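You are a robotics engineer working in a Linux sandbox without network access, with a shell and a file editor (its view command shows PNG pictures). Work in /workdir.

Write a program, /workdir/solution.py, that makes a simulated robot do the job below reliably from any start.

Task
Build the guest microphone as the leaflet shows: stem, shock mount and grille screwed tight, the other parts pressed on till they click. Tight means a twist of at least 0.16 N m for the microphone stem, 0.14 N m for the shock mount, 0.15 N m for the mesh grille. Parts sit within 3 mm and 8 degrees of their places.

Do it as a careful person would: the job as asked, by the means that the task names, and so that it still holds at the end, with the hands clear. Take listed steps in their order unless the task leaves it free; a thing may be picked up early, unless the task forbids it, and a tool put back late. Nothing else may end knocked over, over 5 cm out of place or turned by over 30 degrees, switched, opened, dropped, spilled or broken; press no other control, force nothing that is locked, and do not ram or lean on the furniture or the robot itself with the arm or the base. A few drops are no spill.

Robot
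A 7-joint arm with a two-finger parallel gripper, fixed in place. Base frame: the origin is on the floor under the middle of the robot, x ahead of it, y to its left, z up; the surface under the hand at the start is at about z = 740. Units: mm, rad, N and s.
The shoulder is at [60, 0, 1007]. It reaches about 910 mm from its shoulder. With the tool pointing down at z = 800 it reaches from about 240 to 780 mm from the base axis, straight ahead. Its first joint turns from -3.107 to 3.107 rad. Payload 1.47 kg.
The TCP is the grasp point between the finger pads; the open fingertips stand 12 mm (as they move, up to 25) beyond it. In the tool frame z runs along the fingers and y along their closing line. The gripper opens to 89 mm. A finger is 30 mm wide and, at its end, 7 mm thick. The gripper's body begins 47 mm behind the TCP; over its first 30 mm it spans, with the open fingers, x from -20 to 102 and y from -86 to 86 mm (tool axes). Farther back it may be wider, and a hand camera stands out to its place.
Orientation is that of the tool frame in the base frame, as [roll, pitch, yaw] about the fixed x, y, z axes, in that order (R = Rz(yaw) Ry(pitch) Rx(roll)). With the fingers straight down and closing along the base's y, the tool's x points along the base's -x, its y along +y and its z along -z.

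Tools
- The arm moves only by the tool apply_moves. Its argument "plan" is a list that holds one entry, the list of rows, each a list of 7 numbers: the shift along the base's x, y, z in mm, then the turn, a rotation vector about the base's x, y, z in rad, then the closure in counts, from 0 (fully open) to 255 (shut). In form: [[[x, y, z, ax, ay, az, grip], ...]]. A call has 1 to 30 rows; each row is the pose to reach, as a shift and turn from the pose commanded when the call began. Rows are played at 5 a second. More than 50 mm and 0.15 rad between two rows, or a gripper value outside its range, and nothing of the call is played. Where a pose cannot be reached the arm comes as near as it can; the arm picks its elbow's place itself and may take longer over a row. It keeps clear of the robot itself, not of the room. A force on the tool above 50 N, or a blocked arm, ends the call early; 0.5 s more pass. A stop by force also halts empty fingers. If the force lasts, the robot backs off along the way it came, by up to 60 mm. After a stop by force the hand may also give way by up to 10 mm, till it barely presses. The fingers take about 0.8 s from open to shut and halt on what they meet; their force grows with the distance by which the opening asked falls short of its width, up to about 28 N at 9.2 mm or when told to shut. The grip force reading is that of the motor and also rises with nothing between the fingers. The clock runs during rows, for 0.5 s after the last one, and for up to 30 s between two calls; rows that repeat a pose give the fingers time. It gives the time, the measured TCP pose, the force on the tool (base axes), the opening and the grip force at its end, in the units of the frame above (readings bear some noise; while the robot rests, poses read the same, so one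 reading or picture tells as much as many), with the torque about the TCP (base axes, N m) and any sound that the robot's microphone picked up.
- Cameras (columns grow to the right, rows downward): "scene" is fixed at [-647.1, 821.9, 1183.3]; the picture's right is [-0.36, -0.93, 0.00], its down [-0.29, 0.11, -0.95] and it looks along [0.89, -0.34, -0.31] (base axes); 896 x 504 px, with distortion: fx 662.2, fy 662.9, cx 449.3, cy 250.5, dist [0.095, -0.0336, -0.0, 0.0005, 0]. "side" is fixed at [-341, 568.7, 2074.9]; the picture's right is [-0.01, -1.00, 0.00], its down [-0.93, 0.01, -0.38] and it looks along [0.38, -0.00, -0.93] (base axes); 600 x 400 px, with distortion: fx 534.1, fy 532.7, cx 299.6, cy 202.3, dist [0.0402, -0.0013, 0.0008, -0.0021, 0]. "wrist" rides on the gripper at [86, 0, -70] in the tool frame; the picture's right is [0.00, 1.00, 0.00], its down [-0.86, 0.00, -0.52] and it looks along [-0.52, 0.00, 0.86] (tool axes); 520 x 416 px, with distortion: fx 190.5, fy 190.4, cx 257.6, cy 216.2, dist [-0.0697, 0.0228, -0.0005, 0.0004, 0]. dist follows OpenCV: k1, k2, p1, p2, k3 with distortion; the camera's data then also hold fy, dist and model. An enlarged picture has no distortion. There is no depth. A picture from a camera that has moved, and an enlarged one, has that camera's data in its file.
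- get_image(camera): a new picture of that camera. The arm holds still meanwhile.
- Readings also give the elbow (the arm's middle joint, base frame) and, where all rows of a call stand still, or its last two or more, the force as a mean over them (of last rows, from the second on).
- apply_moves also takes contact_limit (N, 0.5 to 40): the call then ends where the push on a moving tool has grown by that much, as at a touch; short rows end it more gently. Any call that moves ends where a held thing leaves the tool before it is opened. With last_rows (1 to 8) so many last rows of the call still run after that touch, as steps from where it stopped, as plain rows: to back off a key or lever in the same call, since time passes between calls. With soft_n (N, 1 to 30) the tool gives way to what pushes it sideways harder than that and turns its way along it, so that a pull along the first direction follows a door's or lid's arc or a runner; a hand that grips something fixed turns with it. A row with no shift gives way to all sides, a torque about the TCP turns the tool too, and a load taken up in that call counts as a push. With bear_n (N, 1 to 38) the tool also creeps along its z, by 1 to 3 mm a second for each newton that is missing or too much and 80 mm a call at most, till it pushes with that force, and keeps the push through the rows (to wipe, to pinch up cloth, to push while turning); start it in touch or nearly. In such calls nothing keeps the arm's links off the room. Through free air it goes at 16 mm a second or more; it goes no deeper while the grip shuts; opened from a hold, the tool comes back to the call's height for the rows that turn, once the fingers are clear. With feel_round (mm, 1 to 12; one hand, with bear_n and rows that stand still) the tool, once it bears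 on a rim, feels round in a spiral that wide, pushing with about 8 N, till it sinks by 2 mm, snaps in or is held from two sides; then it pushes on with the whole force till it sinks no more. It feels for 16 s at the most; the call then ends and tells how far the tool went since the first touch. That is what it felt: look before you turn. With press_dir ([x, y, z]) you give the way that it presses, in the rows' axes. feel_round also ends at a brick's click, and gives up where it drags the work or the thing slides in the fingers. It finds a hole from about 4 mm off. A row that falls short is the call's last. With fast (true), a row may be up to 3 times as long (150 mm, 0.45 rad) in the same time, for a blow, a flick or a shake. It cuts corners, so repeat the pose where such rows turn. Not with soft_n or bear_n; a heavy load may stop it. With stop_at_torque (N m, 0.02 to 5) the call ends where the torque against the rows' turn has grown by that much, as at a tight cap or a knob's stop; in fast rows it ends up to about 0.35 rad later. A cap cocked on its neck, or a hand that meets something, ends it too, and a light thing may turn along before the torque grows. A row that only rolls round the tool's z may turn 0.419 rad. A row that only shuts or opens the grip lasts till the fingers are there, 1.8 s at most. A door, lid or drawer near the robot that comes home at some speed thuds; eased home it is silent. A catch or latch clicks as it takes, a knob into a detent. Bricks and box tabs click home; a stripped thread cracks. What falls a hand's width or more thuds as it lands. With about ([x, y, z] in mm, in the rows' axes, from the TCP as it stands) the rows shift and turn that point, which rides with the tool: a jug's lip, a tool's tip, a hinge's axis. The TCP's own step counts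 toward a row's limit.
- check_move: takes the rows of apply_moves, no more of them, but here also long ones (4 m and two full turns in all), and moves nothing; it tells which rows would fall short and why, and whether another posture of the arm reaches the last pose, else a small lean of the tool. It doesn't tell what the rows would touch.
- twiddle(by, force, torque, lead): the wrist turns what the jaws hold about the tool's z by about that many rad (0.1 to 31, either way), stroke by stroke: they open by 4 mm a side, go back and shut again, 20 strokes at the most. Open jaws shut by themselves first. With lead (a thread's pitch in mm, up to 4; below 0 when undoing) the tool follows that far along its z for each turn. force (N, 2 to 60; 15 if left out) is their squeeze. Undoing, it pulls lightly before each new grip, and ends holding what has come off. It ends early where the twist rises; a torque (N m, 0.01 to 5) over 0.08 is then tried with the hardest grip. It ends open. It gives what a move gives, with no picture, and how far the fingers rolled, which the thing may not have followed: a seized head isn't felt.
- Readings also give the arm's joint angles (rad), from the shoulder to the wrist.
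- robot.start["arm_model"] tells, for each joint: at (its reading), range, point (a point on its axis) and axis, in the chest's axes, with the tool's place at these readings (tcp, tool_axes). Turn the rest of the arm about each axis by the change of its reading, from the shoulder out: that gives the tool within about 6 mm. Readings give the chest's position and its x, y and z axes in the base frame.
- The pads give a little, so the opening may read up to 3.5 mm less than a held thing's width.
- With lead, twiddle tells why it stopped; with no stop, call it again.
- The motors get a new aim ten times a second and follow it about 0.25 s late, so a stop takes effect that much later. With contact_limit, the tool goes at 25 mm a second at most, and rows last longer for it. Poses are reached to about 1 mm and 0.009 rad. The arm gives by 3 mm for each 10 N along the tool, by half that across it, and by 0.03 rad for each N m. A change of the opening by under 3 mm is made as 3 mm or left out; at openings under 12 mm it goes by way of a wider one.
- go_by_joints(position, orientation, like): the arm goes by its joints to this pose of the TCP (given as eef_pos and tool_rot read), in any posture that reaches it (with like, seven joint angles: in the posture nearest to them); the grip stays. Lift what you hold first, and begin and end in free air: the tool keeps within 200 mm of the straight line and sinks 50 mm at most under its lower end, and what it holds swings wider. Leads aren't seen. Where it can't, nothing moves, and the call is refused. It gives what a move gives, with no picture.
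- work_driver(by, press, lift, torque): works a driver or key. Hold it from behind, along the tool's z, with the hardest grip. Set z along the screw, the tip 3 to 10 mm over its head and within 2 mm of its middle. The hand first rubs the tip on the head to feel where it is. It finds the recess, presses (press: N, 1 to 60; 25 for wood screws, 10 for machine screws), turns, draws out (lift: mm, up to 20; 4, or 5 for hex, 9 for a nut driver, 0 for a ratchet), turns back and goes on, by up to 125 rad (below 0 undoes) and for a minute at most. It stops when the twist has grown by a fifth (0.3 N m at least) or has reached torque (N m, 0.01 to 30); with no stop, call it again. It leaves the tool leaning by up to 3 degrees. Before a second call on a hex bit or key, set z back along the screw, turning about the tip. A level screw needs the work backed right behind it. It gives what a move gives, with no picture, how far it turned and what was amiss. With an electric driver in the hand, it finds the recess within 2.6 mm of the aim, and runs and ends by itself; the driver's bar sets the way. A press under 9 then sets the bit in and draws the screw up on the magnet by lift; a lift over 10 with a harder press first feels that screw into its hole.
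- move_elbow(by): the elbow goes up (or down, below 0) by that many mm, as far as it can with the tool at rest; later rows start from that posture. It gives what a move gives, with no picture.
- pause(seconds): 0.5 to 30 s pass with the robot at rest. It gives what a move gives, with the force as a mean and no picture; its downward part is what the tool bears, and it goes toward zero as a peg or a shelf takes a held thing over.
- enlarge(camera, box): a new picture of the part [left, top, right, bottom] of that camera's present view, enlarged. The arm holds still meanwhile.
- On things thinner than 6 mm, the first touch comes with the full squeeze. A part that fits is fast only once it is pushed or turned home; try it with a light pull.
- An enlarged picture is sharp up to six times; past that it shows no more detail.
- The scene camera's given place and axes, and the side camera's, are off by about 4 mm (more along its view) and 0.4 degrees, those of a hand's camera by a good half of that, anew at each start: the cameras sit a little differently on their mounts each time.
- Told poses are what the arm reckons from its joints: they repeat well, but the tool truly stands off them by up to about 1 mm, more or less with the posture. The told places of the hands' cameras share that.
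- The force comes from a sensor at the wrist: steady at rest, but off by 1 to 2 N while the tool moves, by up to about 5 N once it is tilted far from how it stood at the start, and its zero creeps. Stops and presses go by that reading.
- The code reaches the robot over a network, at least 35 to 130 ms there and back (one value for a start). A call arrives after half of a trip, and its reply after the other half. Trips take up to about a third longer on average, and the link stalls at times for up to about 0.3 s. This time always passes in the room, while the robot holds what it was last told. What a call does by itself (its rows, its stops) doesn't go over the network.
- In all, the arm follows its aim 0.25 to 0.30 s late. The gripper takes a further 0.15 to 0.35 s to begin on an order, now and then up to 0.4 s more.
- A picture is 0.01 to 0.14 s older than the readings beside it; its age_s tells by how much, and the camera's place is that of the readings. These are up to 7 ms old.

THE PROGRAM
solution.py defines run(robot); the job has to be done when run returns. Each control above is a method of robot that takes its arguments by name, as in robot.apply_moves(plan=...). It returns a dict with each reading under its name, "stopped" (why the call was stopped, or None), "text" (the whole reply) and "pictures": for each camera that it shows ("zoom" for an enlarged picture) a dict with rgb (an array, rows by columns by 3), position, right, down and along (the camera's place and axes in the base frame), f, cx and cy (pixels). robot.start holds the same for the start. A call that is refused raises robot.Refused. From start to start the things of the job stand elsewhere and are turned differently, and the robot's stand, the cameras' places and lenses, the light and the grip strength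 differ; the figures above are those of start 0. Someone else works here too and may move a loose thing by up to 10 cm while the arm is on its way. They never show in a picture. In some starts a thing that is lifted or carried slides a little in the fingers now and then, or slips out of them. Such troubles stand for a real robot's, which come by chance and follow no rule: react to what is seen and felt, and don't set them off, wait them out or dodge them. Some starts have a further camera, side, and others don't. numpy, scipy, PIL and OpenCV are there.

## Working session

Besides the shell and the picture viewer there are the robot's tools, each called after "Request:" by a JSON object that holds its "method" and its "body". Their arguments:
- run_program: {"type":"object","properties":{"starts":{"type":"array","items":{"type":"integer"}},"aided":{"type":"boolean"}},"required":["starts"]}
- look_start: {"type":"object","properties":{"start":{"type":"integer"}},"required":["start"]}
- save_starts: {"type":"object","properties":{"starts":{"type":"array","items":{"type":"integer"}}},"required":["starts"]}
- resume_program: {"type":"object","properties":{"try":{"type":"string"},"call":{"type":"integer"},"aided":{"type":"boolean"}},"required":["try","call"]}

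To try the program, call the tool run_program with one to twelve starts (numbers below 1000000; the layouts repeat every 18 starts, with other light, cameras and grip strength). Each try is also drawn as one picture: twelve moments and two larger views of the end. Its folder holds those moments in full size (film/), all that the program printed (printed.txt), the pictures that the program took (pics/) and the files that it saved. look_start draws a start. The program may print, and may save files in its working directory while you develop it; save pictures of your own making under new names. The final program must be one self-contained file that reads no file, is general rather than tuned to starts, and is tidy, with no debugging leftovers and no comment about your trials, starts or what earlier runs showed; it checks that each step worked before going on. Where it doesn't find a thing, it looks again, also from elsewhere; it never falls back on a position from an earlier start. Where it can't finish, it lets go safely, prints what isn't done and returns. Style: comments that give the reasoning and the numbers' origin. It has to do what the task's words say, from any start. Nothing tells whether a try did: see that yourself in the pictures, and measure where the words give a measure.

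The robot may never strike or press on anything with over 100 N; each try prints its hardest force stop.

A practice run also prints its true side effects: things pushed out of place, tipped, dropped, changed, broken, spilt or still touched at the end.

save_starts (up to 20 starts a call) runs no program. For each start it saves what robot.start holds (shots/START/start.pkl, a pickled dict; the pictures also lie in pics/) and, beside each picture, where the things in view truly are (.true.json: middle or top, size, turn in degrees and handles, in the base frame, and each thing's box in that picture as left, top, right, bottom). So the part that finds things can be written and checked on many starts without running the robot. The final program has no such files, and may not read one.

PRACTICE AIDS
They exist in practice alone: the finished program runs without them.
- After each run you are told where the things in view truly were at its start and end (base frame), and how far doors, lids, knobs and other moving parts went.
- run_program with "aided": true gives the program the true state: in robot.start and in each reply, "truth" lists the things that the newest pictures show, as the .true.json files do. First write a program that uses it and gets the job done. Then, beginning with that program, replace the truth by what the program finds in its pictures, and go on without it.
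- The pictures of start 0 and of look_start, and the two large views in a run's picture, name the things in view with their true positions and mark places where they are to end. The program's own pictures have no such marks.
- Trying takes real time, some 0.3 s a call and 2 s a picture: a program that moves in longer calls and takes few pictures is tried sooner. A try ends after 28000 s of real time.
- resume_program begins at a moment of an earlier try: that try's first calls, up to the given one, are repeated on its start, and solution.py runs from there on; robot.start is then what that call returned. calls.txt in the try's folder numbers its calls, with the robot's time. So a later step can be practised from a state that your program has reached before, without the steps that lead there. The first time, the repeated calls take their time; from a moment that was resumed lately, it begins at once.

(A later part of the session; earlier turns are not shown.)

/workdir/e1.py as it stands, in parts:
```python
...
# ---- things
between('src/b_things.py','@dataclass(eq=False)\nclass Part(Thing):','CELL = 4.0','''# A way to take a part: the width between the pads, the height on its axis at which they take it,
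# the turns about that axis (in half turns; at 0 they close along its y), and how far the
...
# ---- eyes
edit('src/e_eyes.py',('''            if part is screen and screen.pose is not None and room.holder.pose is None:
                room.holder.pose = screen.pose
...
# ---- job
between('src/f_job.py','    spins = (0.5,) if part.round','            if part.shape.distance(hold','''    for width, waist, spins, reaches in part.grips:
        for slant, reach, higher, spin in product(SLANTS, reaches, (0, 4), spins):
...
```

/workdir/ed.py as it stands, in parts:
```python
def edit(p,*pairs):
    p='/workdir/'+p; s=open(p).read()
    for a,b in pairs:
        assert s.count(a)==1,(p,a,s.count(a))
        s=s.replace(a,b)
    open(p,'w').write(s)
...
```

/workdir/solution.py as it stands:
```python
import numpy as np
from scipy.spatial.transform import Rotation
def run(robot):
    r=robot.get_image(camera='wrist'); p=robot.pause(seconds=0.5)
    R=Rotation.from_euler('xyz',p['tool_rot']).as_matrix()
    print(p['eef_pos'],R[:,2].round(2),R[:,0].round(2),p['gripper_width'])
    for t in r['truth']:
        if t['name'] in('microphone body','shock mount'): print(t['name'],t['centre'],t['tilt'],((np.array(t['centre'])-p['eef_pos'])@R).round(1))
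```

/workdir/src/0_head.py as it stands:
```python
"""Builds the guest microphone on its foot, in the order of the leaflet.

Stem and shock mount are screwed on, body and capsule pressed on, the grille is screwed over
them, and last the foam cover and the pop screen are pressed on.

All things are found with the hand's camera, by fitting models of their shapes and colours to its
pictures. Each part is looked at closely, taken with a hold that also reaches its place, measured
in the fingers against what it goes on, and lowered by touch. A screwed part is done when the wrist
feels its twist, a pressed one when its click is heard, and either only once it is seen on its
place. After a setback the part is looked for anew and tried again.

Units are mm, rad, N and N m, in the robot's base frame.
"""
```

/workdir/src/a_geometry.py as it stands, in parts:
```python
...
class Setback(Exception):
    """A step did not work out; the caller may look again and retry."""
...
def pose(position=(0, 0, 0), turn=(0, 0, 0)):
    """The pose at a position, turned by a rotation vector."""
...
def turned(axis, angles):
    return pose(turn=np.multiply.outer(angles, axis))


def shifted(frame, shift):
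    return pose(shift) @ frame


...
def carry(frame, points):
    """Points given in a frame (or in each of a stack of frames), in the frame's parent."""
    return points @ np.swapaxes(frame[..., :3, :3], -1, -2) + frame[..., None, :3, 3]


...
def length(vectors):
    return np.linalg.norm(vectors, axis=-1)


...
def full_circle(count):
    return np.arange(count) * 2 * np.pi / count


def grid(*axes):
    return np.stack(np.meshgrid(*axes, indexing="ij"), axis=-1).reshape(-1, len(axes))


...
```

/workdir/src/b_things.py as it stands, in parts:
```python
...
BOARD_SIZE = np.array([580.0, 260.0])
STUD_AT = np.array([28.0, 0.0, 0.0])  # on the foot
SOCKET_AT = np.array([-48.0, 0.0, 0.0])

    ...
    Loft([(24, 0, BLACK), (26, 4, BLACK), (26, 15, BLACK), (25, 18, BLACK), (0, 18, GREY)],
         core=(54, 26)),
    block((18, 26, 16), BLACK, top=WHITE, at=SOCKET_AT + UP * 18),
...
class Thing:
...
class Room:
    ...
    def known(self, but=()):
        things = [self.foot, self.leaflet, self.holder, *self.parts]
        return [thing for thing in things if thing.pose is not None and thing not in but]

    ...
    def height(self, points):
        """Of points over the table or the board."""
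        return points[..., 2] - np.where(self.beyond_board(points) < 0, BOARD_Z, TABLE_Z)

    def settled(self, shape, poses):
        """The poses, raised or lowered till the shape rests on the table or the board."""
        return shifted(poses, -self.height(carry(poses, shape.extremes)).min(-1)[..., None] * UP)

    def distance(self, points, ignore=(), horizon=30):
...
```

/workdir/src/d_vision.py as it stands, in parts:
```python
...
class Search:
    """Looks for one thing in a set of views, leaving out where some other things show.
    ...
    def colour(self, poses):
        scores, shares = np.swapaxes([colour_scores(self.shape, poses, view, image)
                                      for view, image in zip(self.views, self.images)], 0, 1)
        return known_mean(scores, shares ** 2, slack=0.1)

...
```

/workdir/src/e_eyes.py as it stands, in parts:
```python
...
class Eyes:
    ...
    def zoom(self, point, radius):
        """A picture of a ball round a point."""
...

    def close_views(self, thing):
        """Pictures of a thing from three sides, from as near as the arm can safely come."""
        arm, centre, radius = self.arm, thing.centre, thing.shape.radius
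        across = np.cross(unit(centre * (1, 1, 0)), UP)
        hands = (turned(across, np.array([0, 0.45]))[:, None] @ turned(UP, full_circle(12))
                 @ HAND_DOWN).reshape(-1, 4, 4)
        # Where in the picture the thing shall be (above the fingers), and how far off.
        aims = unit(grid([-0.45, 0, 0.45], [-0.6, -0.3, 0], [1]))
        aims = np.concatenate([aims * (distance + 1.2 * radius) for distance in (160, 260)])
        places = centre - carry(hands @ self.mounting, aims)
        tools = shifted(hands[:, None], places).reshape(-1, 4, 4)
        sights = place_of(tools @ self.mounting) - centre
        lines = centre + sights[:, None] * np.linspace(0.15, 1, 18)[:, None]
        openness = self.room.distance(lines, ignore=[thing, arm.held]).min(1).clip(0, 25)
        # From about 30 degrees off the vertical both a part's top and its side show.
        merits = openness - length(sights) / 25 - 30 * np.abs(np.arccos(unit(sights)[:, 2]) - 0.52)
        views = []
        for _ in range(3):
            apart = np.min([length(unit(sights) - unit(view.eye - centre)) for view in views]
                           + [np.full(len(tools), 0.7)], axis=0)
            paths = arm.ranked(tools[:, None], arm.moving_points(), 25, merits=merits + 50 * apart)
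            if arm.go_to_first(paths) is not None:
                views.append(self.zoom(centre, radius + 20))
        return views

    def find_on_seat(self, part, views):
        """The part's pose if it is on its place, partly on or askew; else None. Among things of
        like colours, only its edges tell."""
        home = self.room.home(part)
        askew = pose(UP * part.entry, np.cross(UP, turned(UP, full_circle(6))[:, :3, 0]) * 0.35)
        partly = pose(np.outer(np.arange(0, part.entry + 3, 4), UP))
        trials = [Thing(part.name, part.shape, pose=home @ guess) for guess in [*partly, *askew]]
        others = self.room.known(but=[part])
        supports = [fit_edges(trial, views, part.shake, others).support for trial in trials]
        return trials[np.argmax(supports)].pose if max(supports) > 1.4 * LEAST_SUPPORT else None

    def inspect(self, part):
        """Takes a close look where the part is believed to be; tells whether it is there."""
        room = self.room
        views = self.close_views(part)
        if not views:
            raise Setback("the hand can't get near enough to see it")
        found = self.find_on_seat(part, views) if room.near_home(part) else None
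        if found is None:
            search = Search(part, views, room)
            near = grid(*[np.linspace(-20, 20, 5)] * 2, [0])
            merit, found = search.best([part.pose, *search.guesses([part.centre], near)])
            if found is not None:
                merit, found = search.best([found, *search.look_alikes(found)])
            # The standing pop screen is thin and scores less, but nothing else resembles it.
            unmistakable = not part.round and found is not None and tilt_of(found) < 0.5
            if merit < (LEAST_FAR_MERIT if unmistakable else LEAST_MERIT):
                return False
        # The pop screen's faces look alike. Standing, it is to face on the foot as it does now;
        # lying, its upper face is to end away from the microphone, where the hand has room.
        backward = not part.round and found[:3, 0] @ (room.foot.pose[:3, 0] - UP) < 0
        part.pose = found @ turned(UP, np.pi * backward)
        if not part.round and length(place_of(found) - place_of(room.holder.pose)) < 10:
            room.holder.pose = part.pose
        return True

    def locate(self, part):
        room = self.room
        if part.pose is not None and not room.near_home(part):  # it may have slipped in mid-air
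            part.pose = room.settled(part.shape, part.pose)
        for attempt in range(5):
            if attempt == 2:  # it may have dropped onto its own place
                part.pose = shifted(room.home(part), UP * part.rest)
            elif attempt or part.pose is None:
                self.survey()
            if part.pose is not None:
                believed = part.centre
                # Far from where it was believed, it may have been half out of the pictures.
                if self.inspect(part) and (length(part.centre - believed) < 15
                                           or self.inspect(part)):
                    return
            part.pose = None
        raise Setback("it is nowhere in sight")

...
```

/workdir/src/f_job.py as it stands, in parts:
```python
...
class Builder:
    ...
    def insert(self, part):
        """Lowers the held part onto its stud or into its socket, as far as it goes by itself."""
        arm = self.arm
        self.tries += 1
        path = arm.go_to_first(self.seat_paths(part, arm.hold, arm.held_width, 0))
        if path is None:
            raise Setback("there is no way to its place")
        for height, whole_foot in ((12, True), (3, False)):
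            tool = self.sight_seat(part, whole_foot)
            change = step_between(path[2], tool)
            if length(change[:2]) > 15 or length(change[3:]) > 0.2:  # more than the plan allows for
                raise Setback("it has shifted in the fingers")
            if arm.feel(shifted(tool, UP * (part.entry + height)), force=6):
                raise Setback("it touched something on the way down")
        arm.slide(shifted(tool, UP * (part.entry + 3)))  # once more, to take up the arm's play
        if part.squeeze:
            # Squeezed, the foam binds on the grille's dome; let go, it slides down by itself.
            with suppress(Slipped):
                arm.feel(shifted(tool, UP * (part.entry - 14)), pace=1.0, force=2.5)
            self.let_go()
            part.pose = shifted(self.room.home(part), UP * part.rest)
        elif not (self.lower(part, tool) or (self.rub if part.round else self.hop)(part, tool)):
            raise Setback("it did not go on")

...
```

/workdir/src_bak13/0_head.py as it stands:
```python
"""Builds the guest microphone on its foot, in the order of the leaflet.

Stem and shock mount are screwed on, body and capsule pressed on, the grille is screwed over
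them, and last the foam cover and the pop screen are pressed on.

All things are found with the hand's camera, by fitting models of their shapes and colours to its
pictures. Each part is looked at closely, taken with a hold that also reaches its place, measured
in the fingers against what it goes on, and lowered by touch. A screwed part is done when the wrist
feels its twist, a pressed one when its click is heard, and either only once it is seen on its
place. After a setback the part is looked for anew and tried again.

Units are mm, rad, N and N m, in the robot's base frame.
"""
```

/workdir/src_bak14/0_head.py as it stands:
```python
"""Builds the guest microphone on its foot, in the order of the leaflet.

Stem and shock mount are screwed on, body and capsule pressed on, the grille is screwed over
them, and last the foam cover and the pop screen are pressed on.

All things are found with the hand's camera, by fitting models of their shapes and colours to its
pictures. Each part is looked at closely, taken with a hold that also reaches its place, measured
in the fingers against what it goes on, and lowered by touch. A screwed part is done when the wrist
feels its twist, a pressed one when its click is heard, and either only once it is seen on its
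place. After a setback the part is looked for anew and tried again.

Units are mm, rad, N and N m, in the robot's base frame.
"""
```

```bash
cd /workdir && cat > /tmp/e.py <<'EOF'
from ed import *
edit('src/b_things.py',('''        """The poses, raised or lowered till the shape rests on the table or the board."""
        return shifted(poses, -self.height(carry(poses, shape.extremes)).min(-1)[..., None] * UP)
''','''        """The poses, raised or lowered till the shape rests on the table, the board or the foot."""
        points = carry(poses, shape.extremes)
        heights = self.height(points)
        if self.foot.pose is not None:
            beyond = np.abs(carry(inv(self.foot.pose), points)[..., :2]) - FOOT_CORE
            heights -= FOOT_HEIGHT * (length(beyond.clip(0)) < 20)  # 5 mm in from its rim
        return shifted(poses, -heights.min(-1)[..., None] * UP)
'''),('''STUD_AT = np.array([28.0, 0.0, 0.0])  # on the foot
''','''FOOT_CORE, FOOT_HEIGHT = (54, 26), 18
STUD_AT = np.array([28.0, 0.0, 0.0])  # on the foot
'''),('''         core=(54, 26)),''','''         core=FOOT_CORE),'''))
edit('src/e_eyes.py',('''    def close_views(self, thing):
        """Pictures of a thing from three sides, from as near as the arm can safely come."""
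        arm, centre, radius = self.arm, thing.centre, thing.shape.radius
''','''    def close_views(self, thing, margin):
        """Pictures of a thing and a margin round it from three sides, from as near as the arm can
        safely come."""
        arm, centre, radius = self.arm, thing.centre, thing.shape.radius + margin
'''),('''(distance + 1.2 * radius) for distance in (160, 260)])''','''(distance + 1.2 * radius) for distance in (136, 236)])'''),
('''self.zoom(centre, radius + 20))''','''self.zoom(centre, radius))'''),
('''    def find_on_seat(self, part, views):
        """The part's pose if it is on its place, partly on or askew; else None. Among things of
        like colours, only its edges tell."""
        home = self.room.home(part)
        askew = pose(UP * part.entry, np.cross(UP, turned(UP, full_circle(6))[:, :3, 0]) * 0.35)
        partly = pose(np.outer(np.arange(0, part.entry + 3, 4), UP))
        trials = [Thing(part.name, part.shape, pose=home @ guess) for guess in [*partly, *askew]]
        others = self.room.known(but=[part])
''','''    def find_on_seat(self, part, views):
        """The part's pose if it is on its place, partly on, askew or perched on the rim; else None.
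        Among things of like colours, only its edges tell."""
        home, others = self.room.home(part), self.room.known(but=[part])
        partly = pose(np.outer(np.arange(0, part.entry + 3, 4), UP))
        askew = pose(UP * part.entry, np.cross(UP, turned(UP, full_circle(6))[:, :3, 0]) * 0.35)
        perched = pose(grid(*[np.arange(-24, 25, 4)] * 2, [part.entry]))
        perched = perched[np.argsort(-Search(part, views, self.room).colour(home @ perched))[:2]]
        trials = [Thing(part.name, part.shape, pose=guess)
                  for guess in home @ np.r_[partly, askew, perched]]
'''),('''    def inspect(self, part):
        """Takes a close look where the part is believed to be; tells whether it is there."""
        room = self.room
        views = self.close_views(part)
''','''    def inspect(self, part, margin=20):
        """Takes a close look where the part is believed to be; tells whether it is there."""
        room = self.room
        views = self.close_views(part, margin)
'''),('''            near = grid(*[np.linspace(-20, 20, 5)] * 2, [0])
''','''            near = grid(*[np.arange(-margin, margin + 1, 10)] * 2, [0])
'''),('''        for attempt in range(5):
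            if attempt == 2:  # it may have dropped onto its own place
                part.pose = shifted(room.home(part), UP * part.rest)
''','''        for attempt in range(6):
            margin = 20
            if attempt == 2:  # it may have dropped onto its own place
                part.pose = shifted(room.home(part), UP * part.rest)
            elif attempt == 3:  # or somewhere on the foot, which surveys pass over
                part.pose, margin = shifted(room.foot.pose, UP * FOOT_HEIGHT), 70
'''),('''                if self.inspect(part) and (length(part.centre - believed) < 15
                                           or self.inspect(part)):
''','''                if self.inspect(part, margin) and (length(part.centre - believed) < margin / 1.3
                                                   or self.inspect(part)):
'''))
edit('src/f_job.py',('''                raise Setback("it has shifted in the fingers")
''','''                self.tries += part.round  # this one now hangs by the pads' tips: set it down
                raise Setback("it has shifted in the fingers")
'''))
EOF
PYTHONPATH=. python /tmp/e.py; awk 'length>100{print FILENAME": "FNR}' src/*.py; grep -n "def locate" -A 26 src/e_eyes.py
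```

```text
273:    def locate(self, part):
274-        room = self.room
275-        if part.pose is not None and not room.near_home(part):  # it may have slipped in mid-air
276-            part.pose = room.settled(part.shape, part.pose)
277-        for attempt in range(6):
278-            margin = 20
279-            if attempt == 2:  # it may have dropped onto its own place
280-                part.pose = shifted(room.home(part), UP * part.rest)
281-            elif attempt == 3:  # or somewhere on the foot, which surveys pass over
282-                part.pose, margin = shifted(room.foot.pose, UP * FOOT_HEIGHT), 70
283-            elif attempt or part.pose is None:
284-                self.survey()
285-            if part.pose is not None:
286-                believed = part.centre
287-                # Far from where it was believed, it may have been half out of the pictures.
288-                if self.inspect(part, margin) and (length(part.centre - believed) < margin / 1.3
289-                                                   or self.inspect(part)):
290-                    return
291-            part.pose = None
292-        raise Setback("it is nowhere in sight")
293-
294-    def check(self, thing, view, spread, if_hidden=False):
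295-        """Corrects a thing's pose from one picture; tells whether the thing is there."""
296-        trial = copy(thing)
297-        others = [other for other in self.room.known() if other.name != thing.name]
298-        fit = fit_edges(trial, [view], spread, others)
299-        if fit.support > LEAST_SUPPORT:
```

```bash
cd /workdir && cat mk.sh && wc -l src/* && diff -r src src_bak14 | head -300
```

```text
#!/bin/bash
# mk.sh dev|final
cd /workdir
if [ "$1" = final ]; then cat src/0_head.py src/[a-z]_*.py > solution.py; else cat src/[a-z]_*.py harness.py > solution.py; fi
python -m py_compile solution.py
    14 src/0_head.py
   109 src/a_geometry.py
   345 src/b_things.py
   345 src/c_arm.py
   335 src/d_vision.py
   358 src/e_eyes.py
   462 src/f_job.py
  1968 total
diff -r src/b_things.py src_bak14/b_things.py
148d147
< FOOT_CORE, FOOT_HEIGHT = (54, 26), 18
158c157
<          core=FOOT_CORE),
---
>          core=(54, 26)),
330,336c329,330
<         """The poses, raised or lowered till the shape rests on the table, the board or the foot."""
<         points = carry(poses, shape.extremes)
<         heights = self.height(points)
<         if self.foot.pose is not None:
<             beyond = np.abs(carry(inv(self.foot.pose), points)[..., :2]) - FOOT_CORE
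<             heights -= FOOT_HEIGHT * (length(beyond.clip(0)) < 20)  # 5 mm in from its rim
<         return shifted(poses, -heights.min(-1)[..., None] * UP)
---
>         """The poses, raised or lowered till the shape rests on the table or the board."""
>         return shifted(poses, -self.height(carry(poses, shape.extremes)).min(-1)[..., None] * UP)
diff -r src/c_arm.py src_bak14/c_arm.py
243,250d242
<     def withdraw(self, shift):
<         """Moves by as much of an unplanned shift as keeps the back of the hand off all things."""
<         tools = shifted(self.tool, np.outer(np.linspace(0, 1, 10), shift))
<         points = hand_points(self.opening)
<         gaps = self.room.distance(carry(tools, points[points[:, 2] < -45])).min(1)
<         free = gaps[1:] >= min(6, gaps[0] - 1)
<         self.feel(tools[np.argmin(np.append(free, False))], force=10)
< 
diff -r src/d_vision.py src_bak14/d_vision.py
91,92c91
<     strides = np.minimum(strides, length(eye - points)[:, None])  # no farther than the eye
<     rays = points[:, None] + unit(eye - points)[:, None] * strides[..., None]
---
>     rays = points[:, None] + unit(eye - points)[:, None] * strides[:, None]
diff -r src/e_eyes.py src_bak14/e_eyes.py
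209,212c209,211
<     def close_views(self, thing, margin):
<         """Pictures of a thing and a margin round it from three sides, from as near as the arm can
<         safely come."""
<         arm, centre, radius = self.arm, thing.centre, thing.shape.radius + margin
---
>     def close_views(self, thing):
>         """Pictures of a thing from three sides, from as near as the arm can safely come."""
>         arm, centre, radius = self.arm, thing.centre, thing.shape.radius
218c217
<         aims = np.concatenate([aims * (distance + 1.2 * radius) for distance in (136, 236)])
---
>         aims = np.concatenate([aims * (distance + 1.2 * radius) for distance in (160, 260)])
232c231
<                 views.append(self.zoom(centre, radius))
---
>                 views.append(self.zoom(centre, radius + 20))
236,239c235,237
<         """The part's pose if it is on its place, partly on, askew or perched on the rim; else None.
<         Among things of like colours, only its edges tell."""
<         home, others = self.room.home(part), self.room.known(but=[part])
<         partly = pose(np.outer(np.arange(0, part.entry + 3, 4), UP))
---
>         """The part's pose if it is on its place, partly on or askew; else None. Among things of
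>         like colours, only its edges tell."""
>         home = self.room.home(part)
241,244c239,241
<         perched = pose(grid(*[np.arange(-24, 25, 4)] * 2, [part.entry]))
<         perched = perched[np.argsort(-Search(part, views, self.room).colour(home @ perched))[:2]]
<         trials = [Thing(part.name, part.shape, pose=guess)
<                   for guess in home @ np.r_[partly, askew, perched]]
---
>         partly = pose(np.outer(np.arange(0, part.entry + 3, 4), UP))
>         trials = [Thing(part.name, part.shape, pose=home @ guess) for guess in [*partly, *askew]]
>         others = self.room.known(but=[part])
248c245
<     def inspect(self, part, margin=20):
---
>     def inspect(self, part):
251c248
<         views = self.close_views(part, margin)
---
>         views = self.close_views(part)
257c254
<             near = grid(*[np.arange(-margin, margin + 1, 10)] * 2, [0])
---
>             near = grid(*[np.linspace(-20, 20, 5)] * 2, [0])
277,278c274
<         for attempt in range(6):
<             margin = 20
---
>         for attempt in range(5):
281,282d276
<             elif attempt == 3:  # or somewhere on the foot, which surveys pass over
<                 part.pose, margin = shifted(room.foot.pose, UP * FOOT_HEIGHT), 70
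288,289c282,283
<                 if self.inspect(part, margin) and (length(part.centre - believed) < margin / 1.3
<                                                    or self.inspect(part)):
---
>                 if self.inspect(part) and (length(part.centre - believed) < 15
>                                            or self.inspect(part)):
diff -r src/f_job.py src_bak14/f_job.py
53d52
<         self.missed = np.zeros(3)  # where the last look before a grip did not show the part
124,128c123
<         # Steel can mirror the board so well that from one side it shows few edges. So where it was
<         # missed before, and a search has since found it right there, this look does not count.
<         there = eyes.check(part, eyes.look_at(part), (0.7, 0.7, 0.2, 0.005, 0.005, 0.01))
<         if not there and length(part.centre - self.missed) > 4:
<             self.missed = part.centre
---
>         if not eyes.check(part, eyes.look_at(part), (0.7, 0.7, 0.2, 0.005, 0.005, 0.01)):
231d225
<                 self.tries += part.round  # this one now hangs by the pads' tips: set it down
426c420
<             arm.withdraw(-45 * axis_of(arm.tool))
---
>             arm.feel(arm.tool @ pose(-UP * 45), force=10)
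434c428
<                 self.arm.withdraw(UP * 40)
---
>                 self.arm.feel(shifted(self.arm.tool, UP * 40), force=10)
```

```bash
cd /workdir && cat t43.py && ls runs | tail -30
```

```text
from t36 import *
import types
def rd(f):
    j=json.load(open(f[:-4]+'.json')); j['rgb']=cv2.imread(f)[:,:,::-1].copy(); return j
class Run:
    def __init__(s,d,near,foot):
        s.d=d; zs=sorted(glob.glob(d+'/pics/*zoom.png'))
        vs=[View(rd(g)) for g in zs[:8]]
        s.tint=np.median(np.concatenate([v.tones[v.green] for v in vs]),0)
        s.corr=np.eye(4)
        t=Thing('f',FOOT_SHAPE,pose=pose((*foot[:2],746),UP*np.radians(foot[2])))
        fit=fit_edges(t,[s.view(n,89) for n in near],5*LEVEL_SPREAD,[],(8,6,4,3,2,2,1.3,1.3),camera_spread=2.5)
        s.corr=fit.correction; s.foot=t.pose; print('corr',place_of(s.corr),fit.support)
    def view(s,n,opening):
        j=rd(f'{s.d}/pics/{n:03d}_zoom.png'); v=View(j,s.tint); v.rgb=j['rgb']; v.tool=v.frame@inv(MOUNT); v.frame=v.frame@s.corr
        v.logs=blanked(v,v.logs,[carry(v.tool,p) for p in gripper_pieces(opening)]); return v
def draw(v,things,others=()):
    im=(255*(v.rgb[:,:,::-1]/255)**0.75).astype(np.uint8).copy(); im[~np.isfinite(v.logs[...,0])]//=2
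    for t,c in zip(things,[(0,0,255),(255,0,0),(0,255,0)]):
        k=visible_edges(t,v,others)
        for u in v.pixels(carry(t.pose,t.shape.edges[k])):
            if np.abs(u).max()<5000: cv2.circle(im,tuple((u*8).round().astype(int)),10,c,-1,cv2.LINE_AA,3)
    return im
if __name__=='__main__':
    R=Run('runs/068_start301',[24,29,34,39],(202,527,-45))
    for n in (318,329,336,340,356): 
        v=R.view(n,42); print(n,place_of(v.tool).round(1),np.degrees(np.pi-tilt_of(v.tool)).round(1))
    room=Room(); part=room.parts[4]
    vs=[R.view(n,42.2) for n in (329,330)]
    arm=Arm.__new__(Arm); arm.tool=vs[0].tool; arm.opening=42.2; arm.held_width=43
    hold=pose(UP*(tip_reach(43)-12))@turned(EY,tilt_of(arm.tool))@pose(-UP*26)
    arm.take_hold(part,hold); e=Eyes.__new__(Eyes); e.arm=arm; e.room=room
    t0=copy(part); import t36
    g=Eyes.check_hold.__globals__; fe=g['fit_edges']; log=[]
    def spy(t,*a,**k):
        r=fe(t,*a,**k); log.append((round(r.support,2),r.count)); return r
    g['fit_edges']=spy
    print(e.check_hold(vs),step_between(hold,arm.hold).round(2),log[:12],max(log))
    cv2.imwrite('v/m.jpg',np.hstack([draw(v,[t0,part]) for v in vs]))
077_start168
077_start169
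077_start170
077_start171
077_start176
078_start313
078_start314
078_start315
078_start316
078_start317
078_start318
078_start319
079_start315
080_start320
080_start321
080_start322
080_start323
080_start324
080_start325
080_start326
081_start327
081_start328
081_start329
081_start330
081_start331
081_start332
081_start333
082_start328
083_start326
084_start326
```

```bash
cd /workdir && cat src/e_eyes.py
```

```text
# ----------------------------------------------------------------------------------------------
# Looking for things with the hand's camera
# ----------------------------------------------------------------------------------------------

LEAST_MERIT = 0.75  # seen closely, a round part in its true pose scores 0.9 to 1.6
LEAST_FAR_MERIT = 0.5  # from afar, 0.7 or more
LEAST_SUPPORT = 0.3  # edges found: 0.45 to 0.9 of a thing that is there, under 0.2 of one gone
LEVEL_SPREAD = np.array([1, 1, 0, 0, 0, 0.015])  # of a thing that rests flat: x, y and heading


class Eyes:
    def __init__(self, robot, arm, room):
        self.robot, self.arm, self.room = robot, arm, room
        self.lens = robot.start["pictures"]["wrist"]
        self.mounting = inv(arm.tool) @ camera_pose(self.lens)  # as told, in the tool frame
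        self.correction = None  # of that, once it has been measured
        self.tint = None
        self.sweeps = 0
        self.in_doubt = True  # whether things need a new survey
        # The board shows in the first pictures well enough to tell where to look closer.
        patch = green_patch([View(picture) for picture in robot.start["pictures"].values()])
        ahead = np.arctan2(arm.tool[1, 3], arm.tool[0, 3])
        under_hand = turned(UP, ahead - np.pi / 2) @ pose((0, 500, TABLE_Z))
        room.board.pose = patch[0] if patch else under_hand

    def take(self, box):
        """An enlarged picture, with the gripper blanked out."""
        try:
            reply = self.robot.enlarge(camera="wrist", box=[float(side) for side in box])
        except self.robot.Refused as refusal:
            raise Setback(f"a picture was refused ({refusal})") from refusal
        view = View(reply["pictures"]["zoom"], self.tint)
        if self.correction is not None:
            view.frame = view.frame @ self.correction
        pieces = [carry(self.arm.tool, piece) for piece in gripper_pieces(self.arm.opening)]
        view.logs = blanked(view, view.logs, pieces)
        return view

    def zoom(self, point, radius):
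        """A picture of a ball round a point."""
        lens, (rows, columns) = self.lens, self.lens["rgb"].shape[:2]
        seen = carry(inv(self.arm.tool @ self.mounting), point[None])[0]
        depth = max(seen[2], 30)
        ray = np.clip(seen[:2] / depth, -1.3, 1.3)
        bend = 1 + lens["dist"][0] * (ray @ ray) + lens["dist"][1] * (ray @ ray) ** 2
        middle = np.array([lens["cx"], lens["cy"]]) + lens["f"] * ray * bend
        # Off the axis a ball's picture is stretched; past six times there is no more detail.
        half = max(lens["f"] * radius / depth * np.sqrt(1 + ray @ ray), rows / 12)
        half = min(half, rows / 2) * np.array([columns / rows, 1])
        middle = np.clip(middle, half, np.array([columns, rows]) - half)
        return self.take([*(middle - half), *(middle + half)])

    def look_at(self, thing):
        return self.zoom(thing.centre, thing.shape.radius + 12)

    def sweep(self):
        """Wide pictures from four stations; each sweep turns the hand another way."""
        arm, (rows, columns) = self.arm, self.lens["rgb"].shape[:2]
        turn = (0, 0.5, -0.5, 1.2, -1.2)[self.sweeps % 5]
        self.sweeps += 1
        views = []
        # With the camera on the far side and a lean of 0.2 rad, the picture above the fingers
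        # spans the board and the table's near edge; with 0.7, the board and the leaflet.
        for along, lean in ((-170, 0.2), (0, 0.2), (0, 0.7), (170, 0.2)):
            hand = turned(EX, lean) @ turned(UP, turn - np.pi / 2) @ HAND_DOWN
            offsets = grid([0, -40, 40], [0, -50, 50], [0, 60, 200])
            stations = self.room.board.pose @ pose(offsets + (along, -60, SAFE_Z + 20 - TABLE_Z))
            paths = arm.ranked((stations @ hand)[:, None], arm.moving_points(), 20,
                               merits=-length(offsets))
            if arm.go_to_first(paths) is None:
                continue
            for left in (0, 0.41):
                view = self.take([left * columns, 0, (left + 0.59) * columns, 0.59 * rows])
                view.logs = blanked(view, view.logs, hulls_of([arm.held] if arm.held else []))
                views.append(view)
        return views

    def find_board(self):
        """Sweeps till the pictures hold the whole board, and gives them."""
        board, expected = self.room.board, self.room.board.pose
        for aside in (-0.6, 0.6, -1.2, 0.3, -0.3, 0):
            views = self.sweep()
            if self.correction is not None and views:  # it is measured already, and fixed
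                return views
            patch = green_patch(views) if views else None
            if patch is None:
                board.pose = turned(UP, aside) @ expected  # look further round the robot
                continue
            moved = length(place_of(patch[0]) - place_of(board.pose))
            board.pose = patch[0]
            if moved < 100 and np.abs(patch[1] - BOARD_SIZE).max() < 40:
                self.tint = np.median(np.concatenate([view.tones[view.green] for view in views]), 0)
                for view in views:
                    view.tint = self.tint
                return views
        raise Setback("the work board is not in sight")

    def spot(self, thing, views, allowed, last):
        """The thing's pose in wide pictures, or None; the last known pose is tried too."""
        room = self.room
        own = [thing, room.holder] if thing.shape is SCREEN_SHAPE else [thing]
        search = Search(thing, views, room, left_out=room.known(but=own))
        if thing.blob:  # the patch may be that of its thick end alone
            offsets = grid(*[np.linspace(-1, 1, 5)] * 2, [0]) * thing.blob
            guesses = search.guesses(search.places(allowed), offsets)
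        else:  # too large to make a patch of its own: try it everywhere
            guesses = search.guesses([np.zeros(3)], MAP[::7, ::7][allowed[::7, ::7]])
        merit, found = search.best(guesses)
        if last is not None and search.best([last])[0] > max(merit - 0.15, LEAST_FAR_MERIT):
            return last  # which may come from a closer look
        return found if merit > LEAST_FAR_MERIT else None

    def survey(self):
        """Finds anew all that is loose on and round the board."""
        room = self.room
        views = self.find_board()
        self.sort_out(views)
        if self.correction is None:
            self.calibrate(views)
            for thing in room.known(but=[room.foot]):  # the corrected pictures tell better
                thing.pose = None
            fit_edges(room.board, views, 5 * LEVEL_SPREAD, [room.foot])
            self.sort_out(views)
        self.in_doubt = False

    def sort_out(self, views):
        """Tells from wide pictures what is where."""
        room = self.room
        screen, near = room.parts[-1], room.beyond_board(MAP) < 220
        # The table ends 62 mm before the board, and the dark floor there could pass for a part.
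        near &= room.on_board(MAP)[..., 1] > -BOARD_SIZE[1] / 2 - 54
        loose = [part for part in room.parts if part not in [*room.built, self.arm.held]]
        last = {thing: thing.pose for thing in [room.foot, *loose]}
        # A part that is partly on can't be made out from afar; it goes where the foot goes.
        riders = [part for part in loose if room.near_home(part)]
        loose = [part for part in loose if part not in riders]
        assembly = room.assembly()
        if self.correction is not None:  # from afar it may seem turned round; it is known better
            turn = heading_of(inv(room.board.pose) @ room.foot.pose)
            assembly.stances = stances(assembly.shape, turned(UP, turn + np.linspace(-1, 1, 9)))
        for thing in last:
            thing.pose = None
        room.place_foot(None)
        found = self.spot(assembly, views, near, last[room.foot])
        room.place_foot(last[room.foot] if found is None else found)
        for part in riders:
            part.pose = room.foot.pose @ inv(last[room.foot]) @ last[part]
        if room.leaflet.pose is None:
            behind = (np.abs(room.on_board(MAP)[..., :2] - (0, 310)) < (250, 130)).all(2)
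            room.leaflet.pose = self.spot(room.leaflet, views, behind, None)
        # Large and plainly coloured parts go first, so that they can't be taken for the others.
        for part in sorted(loose, key=lambda part: (part.round, part.twist > 0, -part.blob)):
            part.pose = self.spot(part, views, near, last[part])
            if part is screen and room.holder.pose is None:
                room.holder.pose = screen.pose
            elif part is screen and screen.pose is None:
                screen.pose = self.spot(room.fallen_screen, views, near, None)
        for part in loose:  # what did not show is still kept clear of
            part.pose = last[part] if part.pose is None else part.pose
        self.map_clutter(views)
        if found is None:
            raise Setback("the microphone foot is not in sight")
        if room.holder.pose is None:  # the hand must not go down beside a tall thing unseen
            raise Setback("the pop screen is not in sight")

    def map_clutter(self, views):
        """Marks the cells that no picture shows as bare table or board, or as a known thing."""
        room = self.room
        bare = [blanked(view, view.likeness[..., [BOARD, WOOD]].max(2), hulls_of(room.known()))
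                for view in views]
        maps = from_above(views, bare, TABLE_Z)
        unknown = np.isfinite(maps).any(0) & (np.nan_to_num(maps).max(0) < 0.25)
        unknown &= room.on_board(MAP)[..., 1] > -BOARD_SIZE[1] / 2  # nearer lies the floor
        # What is under 20 mm wide is a shadow or a fringe.
        unknown = cv2.morphologyEx(np.uint8(unknown), cv2.MORPH_OPEN, np.ones((5, 5), np.uint8))
        room.clutter = cv2.distanceTransform(1 - unknown, cv2.DIST_L2, 5).clip(0, 250) * CELL

    def calibrate(self, far_views):
        """Measures where the camera sits on the hand, and corrects the far pictures by that: the
        foot must be in one place in near pictures with the hand rolled all round. An error in
        the camera's aim cannot be told from one in its place, and is taken up with it."""
        arm, room, foot = self.arm, self.room, self.room.foot
        near_views = []
        outward = np.arctan2(foot.centre[1], foot.centre[0])
        for roll in (0.8, 2.3, -0.8, -2.3):
            stations = (pose(foot.centre + np.outer((145, 200, 260), UP))
                        @ turned(UP, outward + np.pi + roll) @ HAND_DOWN)
            paths = arm.ranked(stations[:, None], arm.moving_points(), 25, merits=(40, 20, 0))
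            if arm.go_to_first(paths) is not None:
                near_views.append(self.look_at(foot))
        results, others = [], room.known(but=[foot])
        for flip in (0, np.pi):  # from afar, the foot's two ends look alike
            trial = Thing(foot.name, foot.shape, pose=foot.pose @ turned(UP, flip))
            views = list(map(copy, near_views))
            fit = fit_edges(trial, views, 5 * LEVEL_SPREAD, others, (8, 6, 4, 3, 2, 2, 1.3, 1.3),
                            camera_spread=2.5)  # as the data sheet gives it
            supports = [fit_edges(copy(trial), [view], LEVEL_SPREAD, others, (1.3,)).support
                        for view in views]
            results.append((supports, trial.pose, fit.correction))
        supports, found, correction = max(results, key=lambda result: sum(result[0]))
        if len(supports) < 2 or min(supports) < LEAST_SUPPORT:
            raise Setback("the foot is not where it seemed to be")
        foot.pose, self.correction = found, correction
        for view in far_views:
            view.frame = view.frame @ correction

    def close_views(self, thing, margin):
        """Pictures of a thing and a margin round it from three sides, from as near as the arm can
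        safely come."""
        arm, centre, radius = self.arm, thing.centre, thing.shape.radius + margin
        across = np.cross(unit(centre * (1, 1, 0)), UP)
        hands = (turned(across, np.array([0, 0.45]))[:, None] @ turned(UP, full_circle(12))
                 @ HAND_DOWN).reshape(-1, 4, 4)
        # Where in the picture the thing shall be (above the fingers), and how far off.
        aims = unit(grid([-0.45, 0, 0.45], [-0.6, -0.3, 0], [1]))
        aims = np.concatenate([aims * (distance + 1.2 * radius) for distance in (136, 236)])
        places = centre - carry(hands @ self.mounting, aims)
        tools = shifted(hands[:, None], places).reshape(-1, 4, 4)
        sights = place_of(tools @ self.mounting) - centre
        lines = centre + sights[:, None] * np.linspace(0.15, 1, 18)[:, None]
        openness = self.room.distance(lines, ignore=[thing, arm.held]).min(1).clip(0, 25)
        # From about 30 degrees off the vertical both a part's top and its side show.
        merits = openness - length(sights) / 25 - 30 * np.abs(np.arccos(unit(sights)[:, 2]) - 0.52)
        views = []
        for _ in range(3):
            apart = np.min([length(unit(sights) - unit(view.eye - centre)) for view in views]
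                           + [np.full(len(tools), 0.7)], axis=0)
            paths = arm.ranked(tools[:, None], arm.moving_points(), 25, merits=merits + 50 * apart)
            if arm.go_to_first(paths) is not None:
                views.append(self.zoom(centre, radius))
        return views

    def find_on_seat(self, part, views):
        """The part's pose if it is on its place, partly on, askew or perched on the rim; else None.
        Among things of like colours, only its edges tell."""
        home, others = self.room.home(part), self.room.known(but=[part])
        partly = pose(np.outer(np.arange(0, part.entry + 3, 4), UP))
        askew = pose(UP * part.entry, np.cross(UP, turned(UP, full_circle(6))[:, :3, 0]) * 0.35)
        perched = pose(grid(*[np.arange(-24, 25, 4)] * 2, [part.entry]))
        perched = perched[np.argsort(-Search(part, views, self.room).colour(home @ perched))[:2]]
        trials = [Thing(part.name, part.shape, pose=guess)
                  for guess in home @ np.r_[partly, askew, perched]]
        supports = [fit_edges(trial, views, part.shake, others).support for trial in trials]
        return trials[np.argmax(supports)].pose if max(supports) > 1.4 * LEAST_SUPPORT else None

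    def inspect(self, part, margin=20):
        """Takes a close look where the part is believed to be; tells whether it is there."""
        room = self.room
        views = self.close_views(part, margin)
        if not views:
            raise Setback("the hand can't get near enough to see it")
        found = self.find_on_seat(part, views) if room.near_home(part) else None
        if found is None:
            search = Search(part, views, room)
            near = grid(*[np.arange(-margin, margin + 1, 10)] * 2, [0])
            merit, found = search.best([part.pose, *search.guesses([part.centre], near)])
            if found is not None:
                merit, found = search.best([found, *search.look_alikes(found)])
            # The standing pop screen is thin and scores less, but nothing else resembles it.
            unmistakable = not part.round and found is not None and tilt_of(found) < 0.5
            if merit < (LEAST_FAR_MERIT if unmistakable else LEAST_MERIT):
                return False
        # The pop screen's faces look alike. Standing, it is to face on the foot as it does now;
        # lying, its upper face is to end away from the microphone, where the hand has room.
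        backward = not part.round and found[:3, 0] @ (room.foot.pose[:3, 0] - UP) < 0
        part.pose = found @ turned(UP, np.pi * backward)
        if not part.round and length(place_of(found) - place_of(room.holder.pose)) < 10:
            room.holder.pose = part.pose
        return True

    def locate(self, part):
        room = self.room
        if part.pose is not None and not room.near_home(part):  # it may have slipped in mid-air
            part.pose = room.settled(part.shape, part.pose)
        for attempt in range(6):
            margin = 20
            if attempt == 2:  # it may have dropped onto its own place
                part.pose = shifted(room.home(part), UP * part.rest)
            elif attempt == 3:  # or somewhere on the foot, which surveys pass over
                part.pose, margin = shifted(room.foot.pose, UP * FOOT_HEIGHT), 70
            elif attempt or part.pose is None:
                self.survey()
            if part.pose is not None:
                believed = part.centre
                # Far from where it was believed, it may have been half out of the pictures.
                if self.inspect(part, margin) and (length(part.centre - believed) < margin / 1.3
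                                                   or self.inspect(part)):
                    return
            part.pose = None
        raise Setback("it is nowhere in sight")

    def check(self, thing, view, spread, if_hidden=False):
        """Corrects a thing's pose from one picture; tells whether the thing is there."""
        trial = copy(thing)
        others = [other for other in self.room.known() if other.name != thing.name]
        fit = fit_edges(trial, [view], spread, others)
        if fit.support > LEAST_SUPPORT:
            thing.pose = trial.pose
        return fit.support > LEAST_SUPPORT if fit.count else if_hidden

    def check_hold(self, views):
        """Corrects the held part's pose in the fingers; tells whether it was made out.

        The pads fix it across them, so it can only slide and swing between them.
        """
        arm, part = self.arm, self.arm.held
        views = [view.evened(part) for view in views]
        sight = (part.centre - views[0].eye) @ arm.tool[:3, :3]
        axes = turned(EY, np.arctan2(sight[0], sight[2]))  # the tool's, with z along that line
        for view in views:
            view.frame = inv(arm.tool @ axes) @ view.frame
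        flattening = arm.opening / arm.held_width if part.squeeze else 1
        squashed = inv(arm.hold) @ np.diag([1, flattening, 1, 1]) @ arm.hold
        middle, down = pose(part.shape.centre), -UP @ (arm.tool @ axes)[:3, :3]
        before = inv(axes) @ arm.hold @ middle

        def fitted(x, z, swing, swing_spread):
            spread = (2.5, 0.4, 2.5, 0.004, swing_spread, 0.004)
            start = pose((x, 0, z), EY * swing) @ inv(axes) @ arm.hold
            trial = Thing(part.name, part.shape, pose=start @ squashed)
            fit, found = fit_edges(trial, views, spread), trial.pose @ inv(squashed)
            # One camera tells distance only to 4 mm, and hardly at all for the pop screen, which
            # it sees on edge. But a part either stays put, or its weight draws it straight down.
            step = step_between(before, found @ middle)
            drop = step[0] / down[0] if abs(step[0]) > 1.5 else 0
            error = step[2] - (drop * down[2] if 0 < drop < 18 else 0)
            if abs(error) < (4 if part.round else 12) and length(step[3:]) < 0.04:
                line = place_of(found @ middle) - views[0].eye
                found = shifted(found, -line * error / line[2])
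            return fit, found

        def merit(fit, found):
            """Counts edges, lest a pose gain by hiding some. Long slides are the rarer ones, and
            swings rarer still."""
            step = step_between(before, found @ middle)
            gain = (fit.support - LEAST_SUPPORT) * fit.count / max(kept.count, 50)
            return gain - 0.002 * length(step[:3]) - 5 * min(length(step[3:]), 0.15) ** 2

        kept, found = fitted(0, 0, 0, 0.008)
        fit = kept
        strides = grid([-7, 0, 7], [-7, 0, 7], [0])
        if kept.support < 1.5 * LEAST_SUPPORT:  # try all that the pads could still hold
            swings = np.outer((4 / part.shape.radius, 0.35, 0.6), (-1, 1)).ravel()
            strides = grid(*[np.arange(-21, 22, 7)] * 2, swings)
        results = [fitted(drop * down[0], drop * down[2], 0, 0.008) for drop in (4, 8, 12, 16)]
        results += [fitted(*stride, 0.05) for stride in strides]
        slid = max(results, key=lambda result: merit(*result))
        if merit(*slid) > merit(kept, found) + 0.08:
            fit, found = slid
        # Empty fingers stay at the foam's opening, and a few edges behind them can pass for its
        # outline. So it must also show its colour: a share of 0.5 or so, against 0.1 when gone.
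        there = fit.support > LEAST_SUPPORT and (
            not part.squeeze or colour_share(part.shape, found, views[-1]) > 0.25)
        if there:
            arm.take_hold(part, axes @ found)
        return there
```

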